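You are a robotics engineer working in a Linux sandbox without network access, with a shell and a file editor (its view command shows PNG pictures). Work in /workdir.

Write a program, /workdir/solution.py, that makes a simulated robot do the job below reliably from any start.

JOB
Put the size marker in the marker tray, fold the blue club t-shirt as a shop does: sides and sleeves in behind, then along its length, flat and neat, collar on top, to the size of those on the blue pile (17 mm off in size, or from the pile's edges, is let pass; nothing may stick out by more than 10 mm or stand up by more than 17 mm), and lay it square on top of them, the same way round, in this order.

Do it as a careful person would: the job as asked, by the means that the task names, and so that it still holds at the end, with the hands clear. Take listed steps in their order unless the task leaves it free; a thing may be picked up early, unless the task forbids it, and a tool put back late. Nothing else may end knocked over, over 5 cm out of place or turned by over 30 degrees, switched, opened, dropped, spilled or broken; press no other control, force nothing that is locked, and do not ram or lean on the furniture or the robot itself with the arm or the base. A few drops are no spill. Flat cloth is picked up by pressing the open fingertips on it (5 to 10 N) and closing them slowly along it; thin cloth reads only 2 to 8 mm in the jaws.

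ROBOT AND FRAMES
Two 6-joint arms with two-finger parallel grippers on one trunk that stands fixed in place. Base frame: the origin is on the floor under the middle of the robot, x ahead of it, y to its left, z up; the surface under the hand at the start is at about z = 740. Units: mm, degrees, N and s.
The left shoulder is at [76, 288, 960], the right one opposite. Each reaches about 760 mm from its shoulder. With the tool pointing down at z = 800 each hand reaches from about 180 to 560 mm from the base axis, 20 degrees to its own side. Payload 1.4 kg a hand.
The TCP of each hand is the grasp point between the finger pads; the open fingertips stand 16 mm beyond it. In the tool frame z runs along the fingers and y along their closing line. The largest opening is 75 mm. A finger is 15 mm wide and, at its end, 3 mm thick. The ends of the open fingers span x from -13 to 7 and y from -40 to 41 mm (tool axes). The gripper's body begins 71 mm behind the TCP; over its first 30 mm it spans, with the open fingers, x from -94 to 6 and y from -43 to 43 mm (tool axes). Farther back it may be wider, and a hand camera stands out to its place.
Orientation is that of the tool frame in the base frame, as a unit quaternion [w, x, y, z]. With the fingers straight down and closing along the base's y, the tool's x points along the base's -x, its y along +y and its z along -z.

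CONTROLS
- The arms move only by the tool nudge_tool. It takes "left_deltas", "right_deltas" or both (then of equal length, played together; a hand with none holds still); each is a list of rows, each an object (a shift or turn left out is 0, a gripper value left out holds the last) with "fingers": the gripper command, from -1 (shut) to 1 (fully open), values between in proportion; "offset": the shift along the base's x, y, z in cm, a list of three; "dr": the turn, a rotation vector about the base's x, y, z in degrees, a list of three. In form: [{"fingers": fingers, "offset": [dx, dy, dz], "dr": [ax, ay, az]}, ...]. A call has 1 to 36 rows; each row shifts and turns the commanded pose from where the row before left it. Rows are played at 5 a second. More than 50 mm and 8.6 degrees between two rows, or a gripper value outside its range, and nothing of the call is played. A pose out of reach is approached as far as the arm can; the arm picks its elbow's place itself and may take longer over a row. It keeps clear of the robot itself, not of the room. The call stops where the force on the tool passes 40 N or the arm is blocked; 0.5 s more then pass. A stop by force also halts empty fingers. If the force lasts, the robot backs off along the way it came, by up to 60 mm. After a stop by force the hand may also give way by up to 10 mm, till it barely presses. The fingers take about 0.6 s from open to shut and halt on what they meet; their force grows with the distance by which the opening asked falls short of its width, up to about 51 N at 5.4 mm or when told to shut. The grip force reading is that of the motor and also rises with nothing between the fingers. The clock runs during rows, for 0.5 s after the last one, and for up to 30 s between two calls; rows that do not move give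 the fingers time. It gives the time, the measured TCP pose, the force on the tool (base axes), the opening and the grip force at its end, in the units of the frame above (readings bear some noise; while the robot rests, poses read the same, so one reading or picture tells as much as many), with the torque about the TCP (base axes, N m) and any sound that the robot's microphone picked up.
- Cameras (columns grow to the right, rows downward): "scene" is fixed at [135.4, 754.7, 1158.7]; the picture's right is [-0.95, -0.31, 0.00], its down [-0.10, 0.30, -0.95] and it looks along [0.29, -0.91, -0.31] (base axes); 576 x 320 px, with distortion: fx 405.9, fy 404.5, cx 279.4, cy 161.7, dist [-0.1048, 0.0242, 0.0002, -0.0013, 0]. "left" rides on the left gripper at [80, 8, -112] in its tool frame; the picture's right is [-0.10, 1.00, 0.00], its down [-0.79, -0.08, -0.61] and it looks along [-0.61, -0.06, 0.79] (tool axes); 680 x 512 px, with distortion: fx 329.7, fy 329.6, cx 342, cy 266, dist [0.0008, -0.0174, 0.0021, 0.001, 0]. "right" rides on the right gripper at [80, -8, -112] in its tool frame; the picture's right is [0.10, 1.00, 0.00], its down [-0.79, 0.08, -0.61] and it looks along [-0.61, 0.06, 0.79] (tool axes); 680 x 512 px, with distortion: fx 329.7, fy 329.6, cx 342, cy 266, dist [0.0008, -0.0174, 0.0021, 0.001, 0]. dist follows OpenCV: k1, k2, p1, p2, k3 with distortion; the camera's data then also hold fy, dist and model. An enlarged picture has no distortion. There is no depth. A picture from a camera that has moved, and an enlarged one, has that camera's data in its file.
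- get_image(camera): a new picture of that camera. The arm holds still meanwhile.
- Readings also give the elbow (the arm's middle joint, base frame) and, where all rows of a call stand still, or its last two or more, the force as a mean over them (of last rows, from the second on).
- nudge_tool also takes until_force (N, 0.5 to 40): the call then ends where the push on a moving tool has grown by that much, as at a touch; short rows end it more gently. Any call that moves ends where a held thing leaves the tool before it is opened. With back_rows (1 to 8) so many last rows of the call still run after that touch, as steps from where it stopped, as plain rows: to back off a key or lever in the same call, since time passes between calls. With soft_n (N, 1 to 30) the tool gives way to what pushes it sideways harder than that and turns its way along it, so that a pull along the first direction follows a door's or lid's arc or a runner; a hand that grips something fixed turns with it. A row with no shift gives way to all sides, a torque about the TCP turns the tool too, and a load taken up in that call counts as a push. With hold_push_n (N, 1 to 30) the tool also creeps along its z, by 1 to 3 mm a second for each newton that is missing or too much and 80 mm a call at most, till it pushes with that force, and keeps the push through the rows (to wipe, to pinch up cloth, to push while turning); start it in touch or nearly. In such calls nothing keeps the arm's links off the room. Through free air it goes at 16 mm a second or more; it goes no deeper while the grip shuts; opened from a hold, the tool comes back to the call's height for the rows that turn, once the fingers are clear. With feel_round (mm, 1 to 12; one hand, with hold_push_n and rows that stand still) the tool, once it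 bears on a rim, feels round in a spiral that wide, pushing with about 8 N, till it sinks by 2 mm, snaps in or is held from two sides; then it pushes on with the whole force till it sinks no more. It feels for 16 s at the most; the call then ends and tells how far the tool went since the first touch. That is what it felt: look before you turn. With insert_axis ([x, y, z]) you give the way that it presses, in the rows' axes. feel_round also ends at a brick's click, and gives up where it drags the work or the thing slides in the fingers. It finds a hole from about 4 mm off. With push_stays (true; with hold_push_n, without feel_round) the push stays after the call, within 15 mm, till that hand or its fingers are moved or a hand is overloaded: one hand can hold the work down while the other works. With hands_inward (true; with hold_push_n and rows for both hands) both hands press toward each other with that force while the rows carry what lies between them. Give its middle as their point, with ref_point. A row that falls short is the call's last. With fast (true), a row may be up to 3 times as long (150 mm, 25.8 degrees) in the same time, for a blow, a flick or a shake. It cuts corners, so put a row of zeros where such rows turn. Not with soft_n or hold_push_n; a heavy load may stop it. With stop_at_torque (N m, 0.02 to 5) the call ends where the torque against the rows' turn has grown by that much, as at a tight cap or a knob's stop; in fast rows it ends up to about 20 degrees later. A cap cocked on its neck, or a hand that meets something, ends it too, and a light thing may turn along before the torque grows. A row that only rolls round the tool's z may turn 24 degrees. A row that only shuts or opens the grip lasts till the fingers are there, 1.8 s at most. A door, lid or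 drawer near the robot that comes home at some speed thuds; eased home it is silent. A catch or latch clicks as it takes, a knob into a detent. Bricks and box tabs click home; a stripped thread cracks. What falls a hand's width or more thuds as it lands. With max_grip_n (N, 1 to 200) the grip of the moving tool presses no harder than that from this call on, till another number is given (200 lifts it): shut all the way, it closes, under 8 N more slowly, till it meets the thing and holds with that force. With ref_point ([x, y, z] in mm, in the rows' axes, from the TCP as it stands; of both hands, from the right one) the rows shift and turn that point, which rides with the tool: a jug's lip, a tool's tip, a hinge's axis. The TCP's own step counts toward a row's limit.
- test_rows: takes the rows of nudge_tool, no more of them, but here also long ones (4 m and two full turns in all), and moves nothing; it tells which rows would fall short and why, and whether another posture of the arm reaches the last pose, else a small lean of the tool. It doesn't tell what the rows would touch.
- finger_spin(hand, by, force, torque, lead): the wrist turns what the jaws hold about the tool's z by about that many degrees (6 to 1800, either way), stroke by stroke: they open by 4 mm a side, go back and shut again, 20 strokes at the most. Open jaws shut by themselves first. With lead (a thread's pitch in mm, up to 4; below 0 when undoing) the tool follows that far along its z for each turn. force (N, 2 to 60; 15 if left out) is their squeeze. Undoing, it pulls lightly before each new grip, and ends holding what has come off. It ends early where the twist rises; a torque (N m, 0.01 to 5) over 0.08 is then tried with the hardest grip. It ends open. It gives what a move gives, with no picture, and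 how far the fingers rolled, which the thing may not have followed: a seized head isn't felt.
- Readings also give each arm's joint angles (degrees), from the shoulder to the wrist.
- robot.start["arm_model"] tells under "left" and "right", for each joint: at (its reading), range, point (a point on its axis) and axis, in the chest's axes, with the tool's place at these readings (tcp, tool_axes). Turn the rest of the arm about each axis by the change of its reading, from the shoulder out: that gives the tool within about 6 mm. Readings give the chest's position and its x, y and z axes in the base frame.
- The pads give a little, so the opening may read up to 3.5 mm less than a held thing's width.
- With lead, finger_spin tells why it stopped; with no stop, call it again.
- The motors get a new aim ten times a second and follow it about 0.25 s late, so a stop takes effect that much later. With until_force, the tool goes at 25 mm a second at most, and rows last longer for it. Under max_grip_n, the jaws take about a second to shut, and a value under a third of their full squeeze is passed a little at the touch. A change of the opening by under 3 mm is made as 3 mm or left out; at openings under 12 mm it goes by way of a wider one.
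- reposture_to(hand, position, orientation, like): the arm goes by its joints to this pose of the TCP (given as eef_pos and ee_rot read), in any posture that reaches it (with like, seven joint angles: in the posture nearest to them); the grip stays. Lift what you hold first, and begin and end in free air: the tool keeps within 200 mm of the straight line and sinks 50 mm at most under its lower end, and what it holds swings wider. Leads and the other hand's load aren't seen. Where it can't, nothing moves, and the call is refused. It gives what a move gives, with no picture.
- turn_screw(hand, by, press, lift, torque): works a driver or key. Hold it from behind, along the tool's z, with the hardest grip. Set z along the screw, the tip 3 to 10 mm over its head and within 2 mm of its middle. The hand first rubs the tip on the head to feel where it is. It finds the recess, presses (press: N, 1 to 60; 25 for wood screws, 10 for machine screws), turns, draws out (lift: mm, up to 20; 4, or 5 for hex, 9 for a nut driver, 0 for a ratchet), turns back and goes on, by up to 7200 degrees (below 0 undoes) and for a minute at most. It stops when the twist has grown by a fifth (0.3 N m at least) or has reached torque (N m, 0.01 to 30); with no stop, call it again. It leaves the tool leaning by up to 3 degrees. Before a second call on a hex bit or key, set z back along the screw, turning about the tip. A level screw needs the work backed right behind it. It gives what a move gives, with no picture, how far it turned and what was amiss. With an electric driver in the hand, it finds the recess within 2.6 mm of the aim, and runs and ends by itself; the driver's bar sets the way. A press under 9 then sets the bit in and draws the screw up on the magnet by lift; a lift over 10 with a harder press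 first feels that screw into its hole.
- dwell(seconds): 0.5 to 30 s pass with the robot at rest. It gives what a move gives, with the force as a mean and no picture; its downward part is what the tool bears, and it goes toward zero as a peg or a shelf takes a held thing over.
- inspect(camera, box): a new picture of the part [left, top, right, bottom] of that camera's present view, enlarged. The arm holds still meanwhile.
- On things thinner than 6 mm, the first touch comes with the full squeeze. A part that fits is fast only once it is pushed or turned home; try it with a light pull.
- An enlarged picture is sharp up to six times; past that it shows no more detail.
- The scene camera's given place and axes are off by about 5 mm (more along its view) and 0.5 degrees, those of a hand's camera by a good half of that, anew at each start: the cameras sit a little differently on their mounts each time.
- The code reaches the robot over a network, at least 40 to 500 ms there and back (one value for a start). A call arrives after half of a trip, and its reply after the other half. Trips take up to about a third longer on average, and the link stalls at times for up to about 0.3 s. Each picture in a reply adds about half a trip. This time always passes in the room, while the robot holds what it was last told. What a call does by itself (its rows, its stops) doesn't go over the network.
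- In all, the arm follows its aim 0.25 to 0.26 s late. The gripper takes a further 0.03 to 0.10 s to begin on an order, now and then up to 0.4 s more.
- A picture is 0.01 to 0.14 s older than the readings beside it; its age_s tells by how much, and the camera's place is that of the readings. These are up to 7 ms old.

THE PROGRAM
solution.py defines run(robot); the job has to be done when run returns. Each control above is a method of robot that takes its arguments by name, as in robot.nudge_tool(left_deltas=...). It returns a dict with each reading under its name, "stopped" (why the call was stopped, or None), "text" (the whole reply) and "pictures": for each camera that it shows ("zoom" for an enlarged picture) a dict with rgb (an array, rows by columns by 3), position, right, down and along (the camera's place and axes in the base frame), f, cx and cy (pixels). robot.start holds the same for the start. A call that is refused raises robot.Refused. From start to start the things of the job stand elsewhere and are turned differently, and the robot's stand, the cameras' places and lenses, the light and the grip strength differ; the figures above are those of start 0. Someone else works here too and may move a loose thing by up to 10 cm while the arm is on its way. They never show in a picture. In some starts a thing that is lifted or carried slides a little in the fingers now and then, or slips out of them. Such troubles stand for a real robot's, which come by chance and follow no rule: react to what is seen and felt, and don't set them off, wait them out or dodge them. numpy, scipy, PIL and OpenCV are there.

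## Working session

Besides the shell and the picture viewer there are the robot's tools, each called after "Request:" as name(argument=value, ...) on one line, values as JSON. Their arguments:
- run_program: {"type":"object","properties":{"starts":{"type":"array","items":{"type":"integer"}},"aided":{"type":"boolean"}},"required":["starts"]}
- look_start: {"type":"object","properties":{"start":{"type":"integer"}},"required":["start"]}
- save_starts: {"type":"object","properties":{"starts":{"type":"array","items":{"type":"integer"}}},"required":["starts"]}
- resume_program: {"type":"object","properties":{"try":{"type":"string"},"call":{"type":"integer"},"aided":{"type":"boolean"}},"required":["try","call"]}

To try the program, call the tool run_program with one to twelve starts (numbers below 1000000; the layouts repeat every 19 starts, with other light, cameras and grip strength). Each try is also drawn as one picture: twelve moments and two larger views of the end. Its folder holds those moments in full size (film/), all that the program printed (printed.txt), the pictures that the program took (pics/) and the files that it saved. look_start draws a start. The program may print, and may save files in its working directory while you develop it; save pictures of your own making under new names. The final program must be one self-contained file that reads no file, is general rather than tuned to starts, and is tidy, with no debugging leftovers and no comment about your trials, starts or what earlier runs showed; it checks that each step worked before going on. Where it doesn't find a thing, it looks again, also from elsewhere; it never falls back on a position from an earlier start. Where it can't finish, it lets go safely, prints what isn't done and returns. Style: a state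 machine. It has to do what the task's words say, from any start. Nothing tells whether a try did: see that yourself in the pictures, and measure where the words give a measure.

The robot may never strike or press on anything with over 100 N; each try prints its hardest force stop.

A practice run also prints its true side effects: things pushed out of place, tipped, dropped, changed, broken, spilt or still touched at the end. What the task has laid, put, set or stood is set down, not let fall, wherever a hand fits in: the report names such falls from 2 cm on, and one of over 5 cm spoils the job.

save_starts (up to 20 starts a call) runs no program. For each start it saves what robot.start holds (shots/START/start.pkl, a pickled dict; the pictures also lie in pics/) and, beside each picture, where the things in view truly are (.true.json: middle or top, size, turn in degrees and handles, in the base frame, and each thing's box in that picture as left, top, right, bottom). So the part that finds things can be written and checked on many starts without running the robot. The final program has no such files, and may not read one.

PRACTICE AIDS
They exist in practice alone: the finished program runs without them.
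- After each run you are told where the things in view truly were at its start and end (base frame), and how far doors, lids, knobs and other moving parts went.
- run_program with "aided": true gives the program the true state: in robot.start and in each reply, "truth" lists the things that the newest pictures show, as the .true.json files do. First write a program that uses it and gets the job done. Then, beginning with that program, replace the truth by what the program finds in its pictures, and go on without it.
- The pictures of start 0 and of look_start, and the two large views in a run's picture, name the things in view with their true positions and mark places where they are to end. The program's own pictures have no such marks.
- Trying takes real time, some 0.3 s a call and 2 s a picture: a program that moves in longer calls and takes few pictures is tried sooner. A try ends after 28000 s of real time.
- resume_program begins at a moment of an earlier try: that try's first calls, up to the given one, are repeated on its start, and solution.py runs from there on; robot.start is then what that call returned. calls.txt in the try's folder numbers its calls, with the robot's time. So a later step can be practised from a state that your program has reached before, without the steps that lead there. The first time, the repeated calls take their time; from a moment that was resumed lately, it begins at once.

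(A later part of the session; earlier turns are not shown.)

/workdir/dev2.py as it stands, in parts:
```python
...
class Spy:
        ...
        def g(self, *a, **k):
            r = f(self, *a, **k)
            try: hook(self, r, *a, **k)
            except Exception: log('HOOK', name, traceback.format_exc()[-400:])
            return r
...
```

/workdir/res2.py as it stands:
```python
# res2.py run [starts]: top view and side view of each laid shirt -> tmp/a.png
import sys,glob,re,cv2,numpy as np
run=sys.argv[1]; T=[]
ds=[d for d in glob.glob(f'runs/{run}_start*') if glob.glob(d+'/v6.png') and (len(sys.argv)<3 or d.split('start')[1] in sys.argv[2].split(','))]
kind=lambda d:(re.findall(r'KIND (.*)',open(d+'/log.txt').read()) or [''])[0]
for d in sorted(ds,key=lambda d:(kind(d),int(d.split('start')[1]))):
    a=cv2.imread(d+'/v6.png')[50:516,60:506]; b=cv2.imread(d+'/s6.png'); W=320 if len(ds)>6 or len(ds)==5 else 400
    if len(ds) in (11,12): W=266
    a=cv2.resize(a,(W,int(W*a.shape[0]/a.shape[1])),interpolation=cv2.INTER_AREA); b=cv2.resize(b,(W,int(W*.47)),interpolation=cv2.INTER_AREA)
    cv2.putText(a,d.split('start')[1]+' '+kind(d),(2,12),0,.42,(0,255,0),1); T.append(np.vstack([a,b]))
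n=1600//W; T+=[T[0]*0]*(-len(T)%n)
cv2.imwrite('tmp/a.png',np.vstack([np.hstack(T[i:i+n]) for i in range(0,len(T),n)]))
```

Request:
run_program(starts=[97,100,103,104,105,108,109,111,114,115,120,121], aided=true)

```text
start 97: the program ran to its end; ended at 328 s after 162 calls; force stops 0; side effects: none; picture: runs/035_start97/film.png
truly, at the start (base frame, mm): size marker middle [253.0, -257.0, 812.0], turned -92.0 degrees; tray top [505.0, -275.0, 744.0], turned -90.0 degrees; blue club t-shirt middle [412.0, 132.0, 742.0], its own corners (two of the hem, then the upper outer ends) [[180.0, 298.0, 742.0], [181.0, -35.0, 742.0], [528.0, -120.0, 743.0], [526.0, 385.0, 743.0]], the middle of its top edge [615.0, 133.0, 742.0], 100% lying open; folded club t-shirt middle [299.0, -260.0, 792.0], turned -92.0 degrees; folded club t-shirt middle [304.0, -256.0, 771.0], turned -91.0 degrees; folded club t-shirt middle [298.0, -264.0, 750.0], turned -94.0 degrees; marker tray middle [505.0, -275.0, 748.0], turned -90.0 degrees
truly, at the end (base frame, mm): size marker middle [500.0, -275.0, 754.0], turned -180.0 degrees; tray top [505.0, -275.0, 744.0], turned -90.0 degrees; blue club t-shirt middle [286.0, -254.0, 815.0], its own corners (two of the hem, then the upper outer ends) [[363.0, -193.0, 810.0], [376.0, -293.0, 807.0], [352.0, -233.0, 817.0], [337.0, -264.0, 807.0]], the middle of its top edge [402.0, -278.0, 804.0], 30% lying open; folded club t-shirt middle [307.0, -250.0, 792.0], turned -93.0 degrees; folded club t-shirt middle [310.0, -250.0, 771.0], turned -92.0 degrees; folded club t-shirt middle [303.0, -259.0, 750.0], turned -94.0 degrees; marker tray middle [505.0, -275.0, 748.0], turned -90.0 degrees

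start 100: the program ran to its end; ended at 386 s after 166 calls; force stops 0; side effects: none; picture: runs/035_start100/film.png
truly, at the start (base frame, mm): size marker middle [255.0, -299.0, 812.0], turned -87.0 degrees; tray top [505.0, -275.0, 744.0], turned -90.0 degrees; blue club t-shirt middle [429.0, 168.0, 742.0], its own corners (two of the hem, then the upper outer ends) [[202.0, 340.0, 742.0], [194.0, 7.0, 742.0], [538.0, -87.0, 743.0], [550.0, 417.0, 743.0]], the middle of its top edge [632.0, 163.0, 742.0], 100% lying open; folded club t-shirt middle [300.0, -297.0, 792.0], turned -87.0 degrees; folded club t-shirt middle [307.0, -289.0, 771.0], turned -86.0 degrees; folded club t-shirt middle [302.0, -297.0, 750.0], turned -88.0 degrees; marker tray middle [505.0, -275.0, 748.0], turned -90.0 degrees
truly, at the end (base frame, mm): size marker middle [502.0, -276.0, 754.0], turned 0.0 degrees; tray top [505.0, -275.0, 744.0], turned -90.0 degrees; blue club t-shirt middle [299.0, -312.0, 818.0], its own corners (two of the hem, then the upper outer ends) [[357.0, -266.0, 812.0], [356.0, -349.0, 807.0], [360.0, -260.0, 818.0], [358.0, -317.0, 803.0]], the middle of its top edge [426.0, -322.0, 804.0], 29% lying open; folded club t-shirt middle [321.0, -305.0, 792.0], turned -86.0 degrees; folded club t-shirt middle [327.0, -298.0, 771.0], turned -85.0 degrees; folded club t-shirt middle [321.0, -299.0, 750.0], turned -87.0 degrees; marker tray middle [505.0, -275.0, 748.0], turned -90.0 degrees

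start 103: the program ran to its end; ended at 362 s after 165 calls; force stops 0; side effects: none; picture: runs/035_start103/film.png
truly, at the start (base frame, mm): size marker middle [279.0, -558.0, 812.0], turned -90.0 degrees; tray top [555.0, -525.0, 744.0], turned -90.0 degrees; blue club t-shirt middle [437.0, -112.0, 742.0], its own corners (two of the hem, then the upper outer ends) [[184.0, 19.0, 742.0], [232.0, -310.0, 742.0], [587.0, -345.0, 743.0], [514.0, 154.0, 743.0]], the middle of its top edge [638.0, -83.0, 742.0], 100% lying open; folded club t-shirt middle [324.0, -559.0, 792.0], turned -90.0 degrees; folded club t-shirt middle [332.0, -554.0, 771.0], turned -89.0 degrees; folded club t-shirt middle [324.0, -562.0, 750.0], turned -92.0 degrees; marker tray middle [555.0, -525.0, 748.0], turned -90.0 degrees
truly, at the end (base frame, mm): size marker middle [544.0, -523.0, 760.0], turned 0.0 degrees; tray top [555.0, -525.0, 744.0], turned -90.0 degrees; blue club t-shirt middle [303.0, -572.0, 814.0], its own corners (two of the hem, then the upper outer ends) [[399.0, -533.0, 808.0], [374.0, -618.0, 809.0], [366.0, -548.0, 814.0], [386.0, -564.0, 808.0]], the middle of its top edge [418.0, -593.0, 804.0], 31% lying open; folded club t-shirt middle [319.0, -565.0, 792.0], turned -95.0 degrees; folded club t-shirt middle [325.0, -562.0, 771.0], turned -93.0 degrees; folded club t-shirt middle [319.0, -561.0, 750.0], turned -93.0 degrees; marker tray middle [555.0, -525.0, 748.0], turned -90.0 degrees

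start 104: the program ran to its end; ended at 328 s after 155 calls; force stops 0; side effects: none; picture: runs/035_start104/film.png
truly, at the start (base frame, mm): size marker middle [297.0, -262.0, 812.0], turned -86.0 degrees; tray top [555.0, -325.0, 744.0], turned -90.0 degrees; blue club t-shirt middle [500.0, 104.0, 742.0], its own corners (two of the hem, then the upper outer ends) [[292.0, 299.0, 742.0], [249.0, -31.0, 742.0], [581.0, -161.0, 743.0], [647.0, 339.0, 743.0]], the middle of its top edge [701.0, 78.0, 742.0], 100% lying open; folded club t-shirt middle [342.0, -259.0, 792.0], turned -85.0 degrees; folded club t-shirt middle [349.0, -250.0, 771.0], turned -84.0 degrees; folded club t-shirt middle [344.0, -258.0, 750.0], turned -87.0 degrees; marker tray middle [555.0, -325.0, 748.0], turned -90.0 degrees
truly, at the end (base frame, mm): size marker middle [553.0, -325.0, 754.0], turned 0.0 degrees; tray top [555.0, -325.0, 744.0], turned -90.0 degrees; blue club t-shirt middle [324.0, -260.0, 815.0], its own corners (two of the hem, then the upper outer ends) [[403.0, -191.0, 806.0], [415.0, -287.0, 807.0], [374.0, -209.0, 827.0], [411.0, -216.0, 806.0]], the middle of its top edge [439.0, -275.0, 804.0], 29% lying open; folded club t-shirt middle [343.0, -259.0, 792.0], turned -85.0 degrees; folded club t-shirt middle [350.0, -250.0, 771.0], turned -84.0 degrees; folded club t-shirt middle [345.0, -258.0, 750.0], turned -87.0 degrees; marker tray middle [555.0, -325.0, 748.0], turned -90.0 degrees

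start 105: the program ran to its end; ended at 309 s after 149 calls; force stops 0; side effects: none; picture: runs/035_start105/film.png
truly, at the start (base frame, mm): size marker middle [303.0, -291.0, 812.0], turned -96.0 degrees; tray top [555.0, -325.0, 744.0], turned -90.0 degrees; blue club t-shirt middle [466.0, 71.0, 742.0], its own corners (two of the hem, then the upper outer ends) [[220.0, 215.0, 742.0], [252.0, -116.0, 742.0], [604.0, -169.0, 743.0], [556.0, 334.0, 743.0]], the middle of its top edge [668.0, 91.0, 742.0], 100% lying open; folded club t-shirt middle [348.0, -297.0, 792.0], turned -96.0 degrees; folded club t-shirt middle [354.0, -296.0, 771.0], turned -95.0 degrees; folded club t-shirt middle [347.0, -304.0, 750.0], turned -98.0 degrees; marker tray middle [555.0, -325.0, 748.0], turned -90.0 degrees
truly, at the end (base frame, mm): size marker middle [549.0, -326.0, 754.0], turned 0.0 degrees; tray top [555.0, -325.0, 744.0], turned -90.0 degrees; blue club t-shirt middle [327.0, -301.0, 817.0], its own corners (two of the hem, then the upper outer ends) [[420.0, -256.0, 808.0], [393.0, -338.0, 810.0], [396.0, -277.0, 817.0], [375.0, -325.0, 803.0]], the middle of its top edge [447.0, -322.0, 804.0], 29% lying open; folded club t-shirt middle [348.0, -296.0, 792.0], turned -96.0 degrees; folded club t-shirt middle [354.0, -296.0, 771.0], turned -95.0 degrees; folded club t-shirt middle [347.0, -304.0, 750.0], turned -98.0 degrees; marker tray middle [555.0, -325.0, 748.0], turned -90.0 degrees

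start 108: the program ran to its end; ended at 383 s after 167 calls; force stops 0; side effects: none; picture: runs/035_start108/film.png
truly, at the start (base frame, mm): size marker middle [251.0, -256.0, 812.0], turned -90.0 degrees; tray top [505.0, -325.0, 744.0], turned -90.0 degrees; blue club t-shirt middle [451.0, 65.0, 742.0], its own corners (two of the hem, then the upper outer ends) [[208.0, 215.0, 742.0], [232.0, -117.0, 742.0], [583.0, -178.0, 743.0], [548.0, 325.0, 743.0]], the middle of its top edge [653.0, 80.0, 742.0], 100% lying open; folded club t-shirt middle [296.0, -257.0, 792.0], turned -90.0 degrees; folded club t-shirt middle [304.0, -251.0, 771.0], turned -89.0 degrees; folded club t-shirt middle [296.0, -260.0, 750.0], turned -91.0 degrees; marker tray middle [505.0, -325.0, 748.0], turned -90.0 degrees
truly, at the end (base frame, mm): size marker middle [504.0, -326.0, 754.0], turned 178.0 degrees; tray top [505.0, -325.0, 744.0], turned -90.0 degrees; blue club t-shirt middle [286.0, -261.0, 816.0], its own corners (two of the hem, then the upper outer ends) [[378.0, -185.0, 812.0], [368.0, -273.0, 817.0], [342.0, -230.0, 814.0], [366.0, -249.0, 810.0]], the middle of its top edge [396.0, -264.0, 804.0], 29% lying open; folded club t-shirt middle [301.0, -257.0, 792.0], turned -89.0 degrees; folded club t-shirt middle [306.0, -251.0, 771.0], turned -88.0 degrees; folded club t-shirt middle [298.0, -260.0, 750.0], turned -91.0 degrees; marker tray middle [505.0, -325.0, 748.0], turned -90.0 degrees

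start 109: the program ran to its end; ended at 354 s after 168 calls; force stops 0; side effects: none; picture: runs/035_start109/film.png
truly, at the start (base frame, mm): size marker middle [348.0, -388.0, 812.0], turned -96.0 degrees; tray top [605.0, -375.0, 744.0], turned -90.0 degrees; blue club t-shirt middle [530.0, 53.0, 742.0], its own corners (two of the hem, then the upper outer ends) [[273.0, 177.0, 742.0], [331.0, -151.0, 742.0], [686.0, -176.0, 743.0], [600.0, 321.0, 743.0]], the middle of its top edge [730.0, 88.0, 742.0], 100% lying open; folded club t-shirt middle [393.0, -393.0, 792.0], turned -96.0 degrees; folded club t-shirt middle [399.0, -393.0, 771.0], turned -95.0 degrees; folded club t-shirt middle [393.0, -400.0, 750.0], turned -97.0 degrees; marker tray middle [605.0, -375.0, 748.0], turned -90.0 degrees
truly, at the end (base frame, mm): size marker middle [594.0, -379.0, 754.0], turned 0.0 degrees; tray top [605.0, -375.0, 744.0], turned -90.0 degrees; blue club t-shirt middle [361.0, -401.0, 816.0], its own corners (two of the hem, then the upper outer ends) [[454.0, -392.0, 812.0], [428.0, -443.0, 809.0], [439.0, -367.0, 819.0], [412.0, -401.0, 809.0]], the middle of its top edge [477.0, -420.0, 804.0], 28% lying open; folded club t-shirt middle [382.0, -400.0, 792.0], turned -100.0 degrees; folded club t-shirt middle [388.0, -405.0, 771.0], turned -99.0 degrees; folded club t-shirt middle [382.0, -404.0, 750.0], turned -100.0 degrees

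start 111: the program ran to its end; ended at 353 s after 152 calls; force stops 0; side effects: none; picture: runs/035_start111/film.png
truly, at the start (base frame, mm): size marker middle [274.0, -232.0, 812.0], turned -90.0 degrees; tray top [555.0, -275.0, 744.0], turned -90.0 degrees; blue club t-shirt middle [478.0, 165.0, 742.0], its own corners (two of the hem, then the upper outer ends) [[245.0, 329.0, 742.0], [248.0, -4.0, 742.0], [595.0, -86.0, 743.0], [590.0, 418.0, 743.0]], the middle of its top edge [681.0, 167.0, 742.0], 100% lying open; folded club t-shirt middle [319.0, -234.0, 792.0], turned -90.0 degrees; folded club t-shirt middle [327.0, -228.0, 771.0], turned -89.0 degrees; folded club t-shirt middle [319.0, -237.0, 750.0], turned -92.0 degrees; marker tray middle [555.0, -275.0, 748.0], turned -90.0 degrees
truly, at the end (base frame, mm): size marker middle [553.0, -275.0, 754.0], turned -179.0 degrees; tray top [555.0, -275.0, 744.0], turned -90.0 degrees; blue club t-shirt middle [299.0, -240.0, 817.0], its own corners (two of the hem, then the upper outer ends) [[389.0, -222.0, 816.0], [383.0, -247.0, 817.0], [344.0, -235.0, 827.0], [330.0, -230.0, 822.0]], the middle of its top edge [408.0, -255.0, 804.0], 27% lying open; folded club t-shirt middle [321.0, -234.0, 792.0], turned -90.0 degrees; folded club t-shirt middle [328.0, -228.0, 771.0], turned -89.0 degrees; folded club t-shirt middle [320.0, -236.0, 750.0], turned -92.0 degrees; marker tray middle [555.0, -275.0, 748.0], turned -90.0 degrees

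start 114: the program ran to its end; ended at 385 s after 159 calls; force stops 0; side effects: none; picture: runs/035_start114/film.png
truly, at the start (base frame, mm): size marker middle [284.0, -279.0, 812.0], turned -88.0 degrees; tray top [555.0, -275.0, 744.0], turned -90.0 degrees; blue club t-shirt middle [505.0, 131.0, 742.0], its own corners (two of the hem, then the upper outer ends) [[273.0, 297.0, 742.0], [274.0, -36.0, 742.0], [621.0, -121.0, 743.0], [619.0, 384.0, 743.0]], the middle of its top edge [708.0, 132.0, 742.0], 100% lying open; folded club t-shirt middle [330.0, -278.0, 792.0], turned -88.0 degrees; folded club t-shirt middle [337.0, -271.0, 771.0], turned -87.0 degrees; folded club t-shirt middle [331.0, -279.0, 750.0], turned -90.0 degrees; marker tray middle [555.0, -275.0, 748.0], turned -90.0 degrees
truly, at the end (base frame, mm): size marker middle [551.0, -279.0, 754.0], turned 1.0 degrees; tray top [555.0, -275.0, 744.0], turned -90.0 degrees; blue club t-shirt middle [304.0, -251.0, 815.0], its own corners (two of the hem, then the upper outer ends) [[398.0, -204.0, 818.0], [393.0, -286.0, 815.0], [363.0, -213.0, 825.0], [368.0, -278.0, 818.0]], the middle of its top edge [415.0, -260.0, 804.0], 29% lying open; folded club t-shirt middle [325.0, -245.0, 792.0], turned -90.0 degrees; folded club t-shirt middle [333.0, -240.0, 771.0], turned -89.0 degrees; folded club t-shirt middle [325.0, -249.0, 750.0], turned -91.0 degrees; marker tray middle [555.0, -275.0, 748.0], turned -90.0 degrees

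start 115: the program ran to its end; ended at 336 s after 153 calls; force stops 0; side effects: none; picture: runs/035_start115/film.png
truly, at the start (base frame, mm): size marker middle [302.0, -280.0, 812.0], turned -77.0 degrees; tray top [555.0, -275.0, 744.0], turned -90.0 degrees; blue club t-shirt middle [430.0, 162.0, 742.0], its own corners (two of the hem, then the upper outer ends) [[184.0, 307.0, 742.0], [215.0, -25.0, 742.0], [568.0, -78.0, 743.0], [521.0, 424.0, 743.0]], the middle of its top edge [632.0, 181.0, 742.0], 100% lying open; folded club t-shirt middle [347.0, -270.0, 792.0], turned -76.0 degrees; folded club t-shirt middle [352.0, -261.0, 771.0], turned -75.0 degrees; folded club t-shirt middle [348.0, -266.0, 750.0], turned -78.0 degrees; marker tray middle [555.0, -275.0, 748.0], turned -90.0 degrees
truly, at the end (base frame, mm): size marker middle [553.0, -276.0, 754.0], turned 0.0 degrees; tray top [555.0, -275.0, 744.0], turned -90.0 degrees; blue club t-shirt middle [328.0, -282.0, 815.0], its own corners (two of the hem, then the upper outer ends) [[401.0, -237.0, 807.0], [404.0, -290.0, 810.0], [381.0, -224.0, 818.0], [403.0, -293.0, 813.0]], the middle of its top edge [447.0, -263.0, 804.0], 30% lying open; folded club t-shirt middle [347.0, -270.0, 792.0], turned -76.0 degrees; folded club t-shirt middle [352.0, -261.0, 771.0], turned -75.0 degrees; folded club t-shirt middle [348.0, -266.0, 750.0], turned -78.0 degrees; marker tray middle [555.0, -275.0, 748.0], turned -90.0 degrees

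start 120: the program ran to its end; ended at 374 s after 184 calls; force stops 0; side effects: none; picture: runs/035_start120/film.png
truly, at the start (base frame, mm): size marker middle [256.0, -283.0, 812.0], turned -97.0 degrees; tray top [505.0, -275.0, 744.0], turned -90.0 degrees; blue club t-shirt middle [464.0, 171.0, 742.0], its own corners (two of the hem, then the upper outer ends) [[187.0, 241.0, 742.0], [309.0, -69.0, 742.0], [663.0, -22.0, 743.0], [478.0, 448.0, 743.0]], the middle of its top edge [653.0, 245.0, 742.0], 100% lying open; folded club t-shirt middle [301.0, -289.0, 792.0], turned -97.0 degrees; folded club t-shirt middle [307.0, -290.0, 771.0], turned -96.0 degrees; folded club t-shirt middle [301.0, -297.0, 750.0], turned -98.0 degrees; marker tray middle [505.0, -275.0, 748.0], turned -90.0 degrees
truly, at the end (base frame, mm): size marker middle [501.0, -275.0, 754.0], turned 180.0 degrees; tray top [505.0, -275.0, 744.0], turned -90.0 degrees; blue club t-shirt middle [284.0, -296.0, 815.0], its own corners (two of the hem, then the upper outer ends) [[382.0, -261.0, 809.0], [353.0, -368.0, 811.0], [344.0, -291.0, 813.0], [373.0, -304.0, 806.0]], the middle of its top edge [394.0, -332.0, 804.0], 30% lying open; folded club t-shirt middle [300.0, -298.0, 792.0], turned -104.0 degrees; folded club t-shirt middle [304.0, -301.0, 771.0], turned -101.0 degrees; folded club t-shirt middle [299.0, -299.0, 750.0], turned -102.0 degrees; marker tray middle [505.0, -275.0, 748.0], turned -90.0 degrees

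start 121: the program ran to its end; ended at 375 s after 222 calls; force stops 0; side effects: none; picture: runs/035_start121/film.png
truly, at the start (base frame, mm): size marker middle [295.0, -206.0, 812.0], turned -95.0 degrees; tray top [555.0, -325.0, 744.0], turned -90.0 degrees; blue club t-shirt middle [477.0, 132.0, 742.0], its own corners (two of the hem, then the upper outer ends) [[234.0, 281.0, 742.0], [259.0, -51.0, 742.0], [610.0, -111.0, 743.0], [573.0, 393.0, 743.0]], the middle of its top edge [679.0, 148.0, 742.0], 100% lying open; folded club t-shirt middle [340.0, -211.0, 792.0], turned -95.0 degrees; folded club t-shirt middle [346.0, -209.0, 771.0], turned -94.0 degrees; folded club t-shirt middle [340.0, -217.0, 750.0], turned -96.0 degrees; marker tray middle [555.0, -325.0, 748.0], turned -90.0 degrees
truly, at the end (base frame, mm): size marker middle [550.0, -324.0, 754.0], turned -180.0 degrees; tray top [555.0, -325.0, 744.0], turned -90.0 degrees; blue club t-shirt middle [470.0, 39.0, 747.0], its own corners (two of the hem, then the upper outer ends) [[242.0, 58.0, 742.0], [248.0, 15.0, 742.0], [593.0, 91.0, 745.0], [576.0, -18.0, 742.0]], the middle of its top edge [666.0, 34.0, 742.0], 51% lying open; folded club t-shirt middle [342.0, -211.0, 792.0], turned -95.0 degrees; folded club t-shirt middle [347.0, -210.0, 771.0], turned -94.0 degrees; folded club t-shirt middle [341.0, -217.0, 750.0], turned -96.0 degrees; marker tray middle [555.0, -325.0, 748.0], turned -90.0 degrees
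```

```bash
cd /workdir; python3 sm.py 035 | cut -c1-200; python3 res2.py 035
```

```text
97 LAY=A side 2.8 3.2 3.2 3.2 strip 89/97/-93/84 t[39 -13 55 -52]  765.0 mid 76>[-12 62] w6.4 -57>[-22 -57] w6.8 x0 
      own [53 60 71 -39 44 19 31 -12] neck [96 -23] top 841.0 mid 815.0 corners [81 97 -119 79 -110 -96 83 -110]  home [9 14]
100 LAY=A side 4.8 3.0 3.0 3.0 strip 92/96/-89/76 t[23 -14 56 -45]  762.0 mid 75>[-17 61] w8.0 -51>[-19 -51] w8.0 x0 
      own [39 36 32 -46 42 42 36 -15] neck [104 -24] top 850.0 mid 818.0 corners [99 -102 81 103 -115 75 -116 -87]  home [19 -8]
103 LAY=A side 3.0 3.0 3.2 3.2 strip 89/96/-90/81 t[40 -15 58 -52]  765.0 mid 75>[-13 59] w5.3 -54>[-18 -57] w6.2 x0 
      own [77 39 59 -48 45 21 67 7] neck [101 -19] top 841.0 mid 814.0 corners [73 107 -110 77 -123 -93 93 -106]  home [-5 -3]
      ##  ! right hand out of reach approached as far as the arm can: row 16 (row 16: joint 4 6 at its end (1 is at the shoulder); short by 9.0 mm and 0.
      ##  ! left hand out of reach approached as far as the arm can: row 17 (row 17: the arm would meet the other arm; short by 12.0 mm and 3.0 degrees)
      ##  ! left hand out of reach approached as far as the arm can: row 1 (row 1: the arm would meet the other arm; short by 5.0 mm and 0.0 degrees)
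105 LAY=A side 2.8 3.1 3.7 2.8 strip 90/87/-90/90 t[25 -38 56 -71]  761.0 mid 66>[-15 53] w7.1 -64>[-17 -64] w6.5 x0 
      own [67 47 49 -37 46 24 30 -26] neck [101 -16] top 840.0 mid 817.0 corners [88 93 -113 79 -120 -96 88 -105]  home [1 8]
109 LAY=A side 2.8 3.2 2.6 2.6 strip 88/90/-93/81 t[31 1 46 -66]  766.0 mid 70>[-9 56] w7.6 -54>[-21 -55] w6.4 x1 
      own [70 20 53 -34 50 42 30 4] neck [97 -3] top 840.0 mid 816.0 corners [87 86 -113 80 -124 -80 87 -102]  home [-11 0]
121 LAY=A side 3.2 2.9 2.9 2.6 strip 89/97/-91/88 t[33 -12 60 -50]  765.0 x0
      ## PRINT make_room: the pile isn't in sight
      ## PRINT make_room: the pile isn't in sight
      ## PRINT make_room: the pile isn't in sight
      ## PRINT make_room: the pile isn't in sight
      ## PRINT make_room: the pile isn't in sight
104 LAY=B side 3.0 3.0 3.1 3.1 strip 90/97/-89/75 t[31 -10 62 -41]  763.0 mid 76>[-12 61] w6.1 -49>[-16 -49] w7.0 x0 
      own [66 63 69 -34 35 47 71 37] neck [94 -24] top 839.0 mid 815.0 corners [91 -104 62 117 -118 72 -121 -87]  home [-1 -1]
108 LAY=B side 3.2 5.5 2.8 5.8 strip 88/94/-91/88 t[50 -14 46 -51]  766.0 mid 73>[-13 61] w6.1 -61>[-22 -60] w6.4 x0 
      own [78 71 67 -17 41 26 65 7] neck [95 -9] top 841.0 mid 816.0 corners [94 -98 67 116 -109 77 -112 -100]  home [5 3]
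111 LAY=B side 3.0 5.6 3.0 3.0 strip 87/97/-92/75 t[54 -3 10 23]  766.0 mid 77>[-12 61] w5.9 -49>[-20 -49] w6.6 x0 
      own [68 12 62 -13 23 -1 9 4] neck [87 -21] top 841.0 mid 817.0 corners [90 -100 75 96 -119 73 -118 -95]  home [2 3]
114 LAY=B side 4.9 4.9 4.8 5.2 strip 91/95/-92/84 t[24 -29 55 -53]  765.0 mid 74>[-15 63] w7.9 -58>[-20 -57] w6.9 x0 
      own [73 41 68 -41 38 32 43 -33] neck [90 -15] top 835.0 mid 815.0 corners [83 -102 80 95 -120 81 -122 -90]  home [-6 34]
115 LAY=B side 3.1 5.5 2.7 3.4 strip 93/88/-87/86 t[11 -36 56 -55]  762.0 mid 66>[-17 52] w8.2 -61>[-16 -61] w7.2 x0 
      own [60 19 50 -33 44 36 49 -36] neck [99 -17] top 835.0 mid 815.0 corners [88 -106 85 101 -122 79 -128 -90]  home [-1 -4]
120 LAY=B side 3.2 3.2 2.9 3.1 strip 91/87/-89/88 t[20 -39 51 -65]  761.0 mid 65>[-13 53] w6.1 -63>[-15 -66] w7.2 x0 
      own [71 56 68 -55 41 17 72 12] neck [99 -10] top 841.0 mid 815.0 corners [79 107 -120 75 -116 -85 95 -98]  home [-1 -1]
```

View /workdir/tmp/a.png

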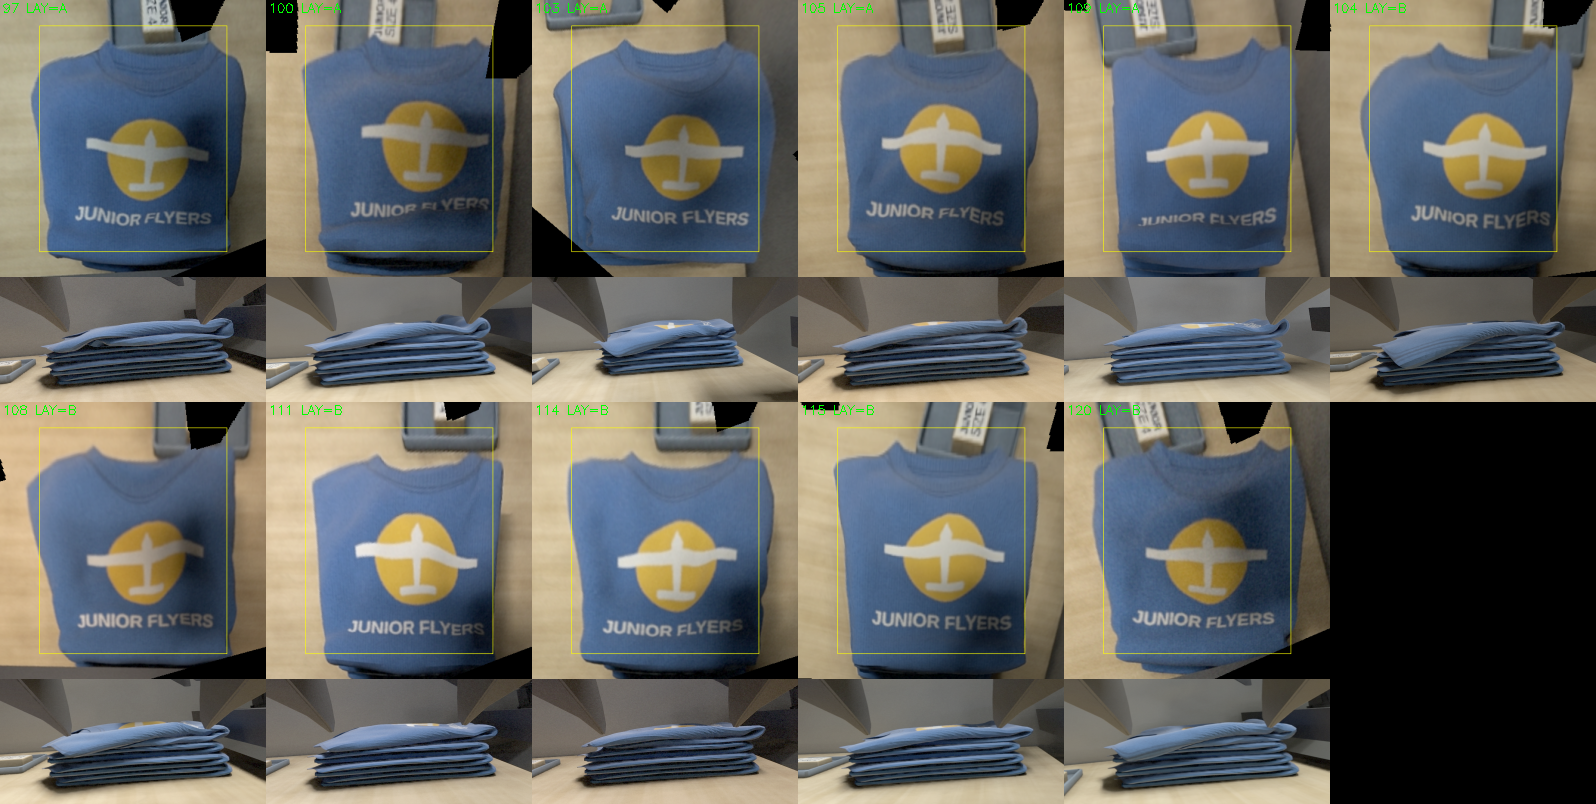

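```bash
cd /workdir
for s in 103 109 104; do grep -E "tray|marker/carry|lowered" runs/035_start$s/log.txt | sed -n 1,14p | grep -v "look_" | cut -c1-110; echo; done; sed -n '/make_room/,$p' runs/035_start103/log.txt | grep -E "SEEK|carry|!|drag" | cut -c1-190; python3 -c "
import cv2,numpy as np,glob
f=sorted(glob.glob('runs/035_start121/pics/*right.png')); g=sorted(glob.glob('runs/035_start103/pics/*right.png'));h=sorted(glob.glob('runs/035_start109/pics/*right.png'))
ims=[cv2.resize((255*(cv2.imread(x)/255)**.7).astype(np.uint8),(400,301)) for x in (f[-5],f[-4],g[11],g[12],g[13],h[11],h[12],h[13])]
cv2.imwrite('tmp/b.png',np.vstack([np.hstack(ims[:4]),np.hstack(ims[4:])]))"
```

```text
42 [find_pile_and_tray/park/travel] t=76.9 rt=1  | l [186, 142, 931] F[2, -1, 1] w75.0
  tray [ 548.6 -528.4    0. ] 0.88
SEEK tray [ 548.6 -528.4    0. ] [1.6 2.5 0.5] wall 171
  lowered [ 2.  -3.3  0.4]
61 [move_marker/carry] t=110.8 rt=5  | r [553, -530, 778] F[-3, 2, 1] w37.5
  tray [ 542.6 -527.4    0. ] 0.6
63 [move_marker/carry] t=112.0 rt=1  | r [539, -525, 767] F[-1, 0, 1] w37.5
64 [move_marker/carry] t=113.2 rt=2  | r [542, -527, 756] F[-2, 1, 7] w37.5
  tray [ 548.6 -529.4    0. ] 0.77
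SEEK tray [ 548.6 -529.4    0. ] [1.6 1.5 0.5] wall 170
  lowered [-0.4  0.2  2.4] [-1.5 -1.2  0.9]

42 [find_pile_and_tray/park/travel] t=76.9 rt=1  | l [187, 290, 931] F[1, 0, 2] w75.0
  tray [ 610.  -386.    -1.5] 0.83
SEEK tray [ 610.  -386.    -1.5] [ 2.7 -2.3 -0.8] wall 174
  lowered [ 2.4 -1.3 -0.8]
58 [move_marker/carry] t=109.0 rt=4  | r [618, -388, 781] F[-4, 1, 0] w37.4
  tray [ 604.  -381.    -1.5] 0.56
60 [move_marker/carry] t=110.4 rt=1  | r [596, -379, 761] F[6, -1, 0] w37.4
61 [move_marker/carry] t=111.5 rt=1  | r [600, -380, 758] F[-4, 1, 6] w37.6
  tray [ 612.  -384.    -1.5] 0.69
SEEK tray [ 612.  -384.    -1.5] [ 4.7 -0.3 -0.8] wall 176
  lowered [ 3.7 -2.1  2.9] [0.8 2.5 0.8]
  lowered [ 4.1 -0.4  2.6] [1.9 2.  3.3]

42 [find_pile_and_tray/park/travel] t=79.2 rt=1  | l [185, 299, 930] F[1, 1, 0] w75.0
  tray [ 550.4 -329.     0. ] 0.9
  tray [ 551.4 -326.     0. ] 0.88
SEEK tray [ 551.4 -326.     0. ] [ 2.6 -1.3 -0. ] wall 177
  lowered [ 1.4  0.6 -0.9]
64 [move_marker/carry] t=120.4 rt=7  | r [559, -326, 778] F[-3, 1, 0] w37.4
  tray None None
66 [move_marker/carry] t=121.6 rt=1  | r [547, -325, 767] F[-2, 1, 1] w37.4
67 [move_marker/carry] t=122.7 rt=1  | r [550, -325, 753] F[-1, 0, 2] w37.4
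  tray [ 551.4 -326.     0. ] 0.74

SEEK pile [ 318.1 -555.7    1.6] [-0.5  7.1  2.1] wall 144
125 [make_room/drag/press] t=259.1 rt=21  | r [318, -419, 797] F[2, -11, 19] w58.9
126 [make_room/drag/press] t=262.3 rt=9  | r [314, -382, 793] F[-1, -8, 17] w59.3
127 [make_room/drag] t=263.4 rt=2  | r [322, -360, 831] F[0, 0, -2] w60.0
SEEK pile [ 313.8 -383.7   -2.4] [0.5 1.1 1.1] wall 316
140 [lay_on_pile/carry] t=306.2 rt=45  | l [468, -15, 1007] F[0, -1, -1] w5.3 | r [476, -150, 1017] F[-2, 1, -2] w6.2
142 [lay_on_pile/carry] t=310.8 rt=42  | l [437, -329, 1021] F[-3, 6, -1] w5.1 | r [438, -453, 1026] F[-2, 3, -3] w6.0
     ! right hand out of reach, approached as far as the arm can: row 16 (row 16: joint 4, 6 at its end (1 is at the shoulder); short by 9.0 mm and 0.0 degrees)
144 [lay_on_pile/carry] t=315.8 rt=49  | l [265, -328, 894] F[-1, 4, 0] w5.1 | r [260, -449, 883] F[-1, 0, 1] w5.3
145 [lay_on_pile/carry] t=318.4 rt=36  | l [228, -323, 823] F[-1, 6, 0] w5.1 | r [213, -451, 821] F[1, -1, 0] w5.1
     ! left hand out of reach, approached as far as the arm can: row 17 (row 17: the arm would meet the other arm; short by 12.0 mm and 3.0 degrees)
     ! left hand out of reach, approached as far as the arm can: row 1 (row 1: the arm would meet the other arm; short by 5.0 mm and 0.0 degrees)
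```

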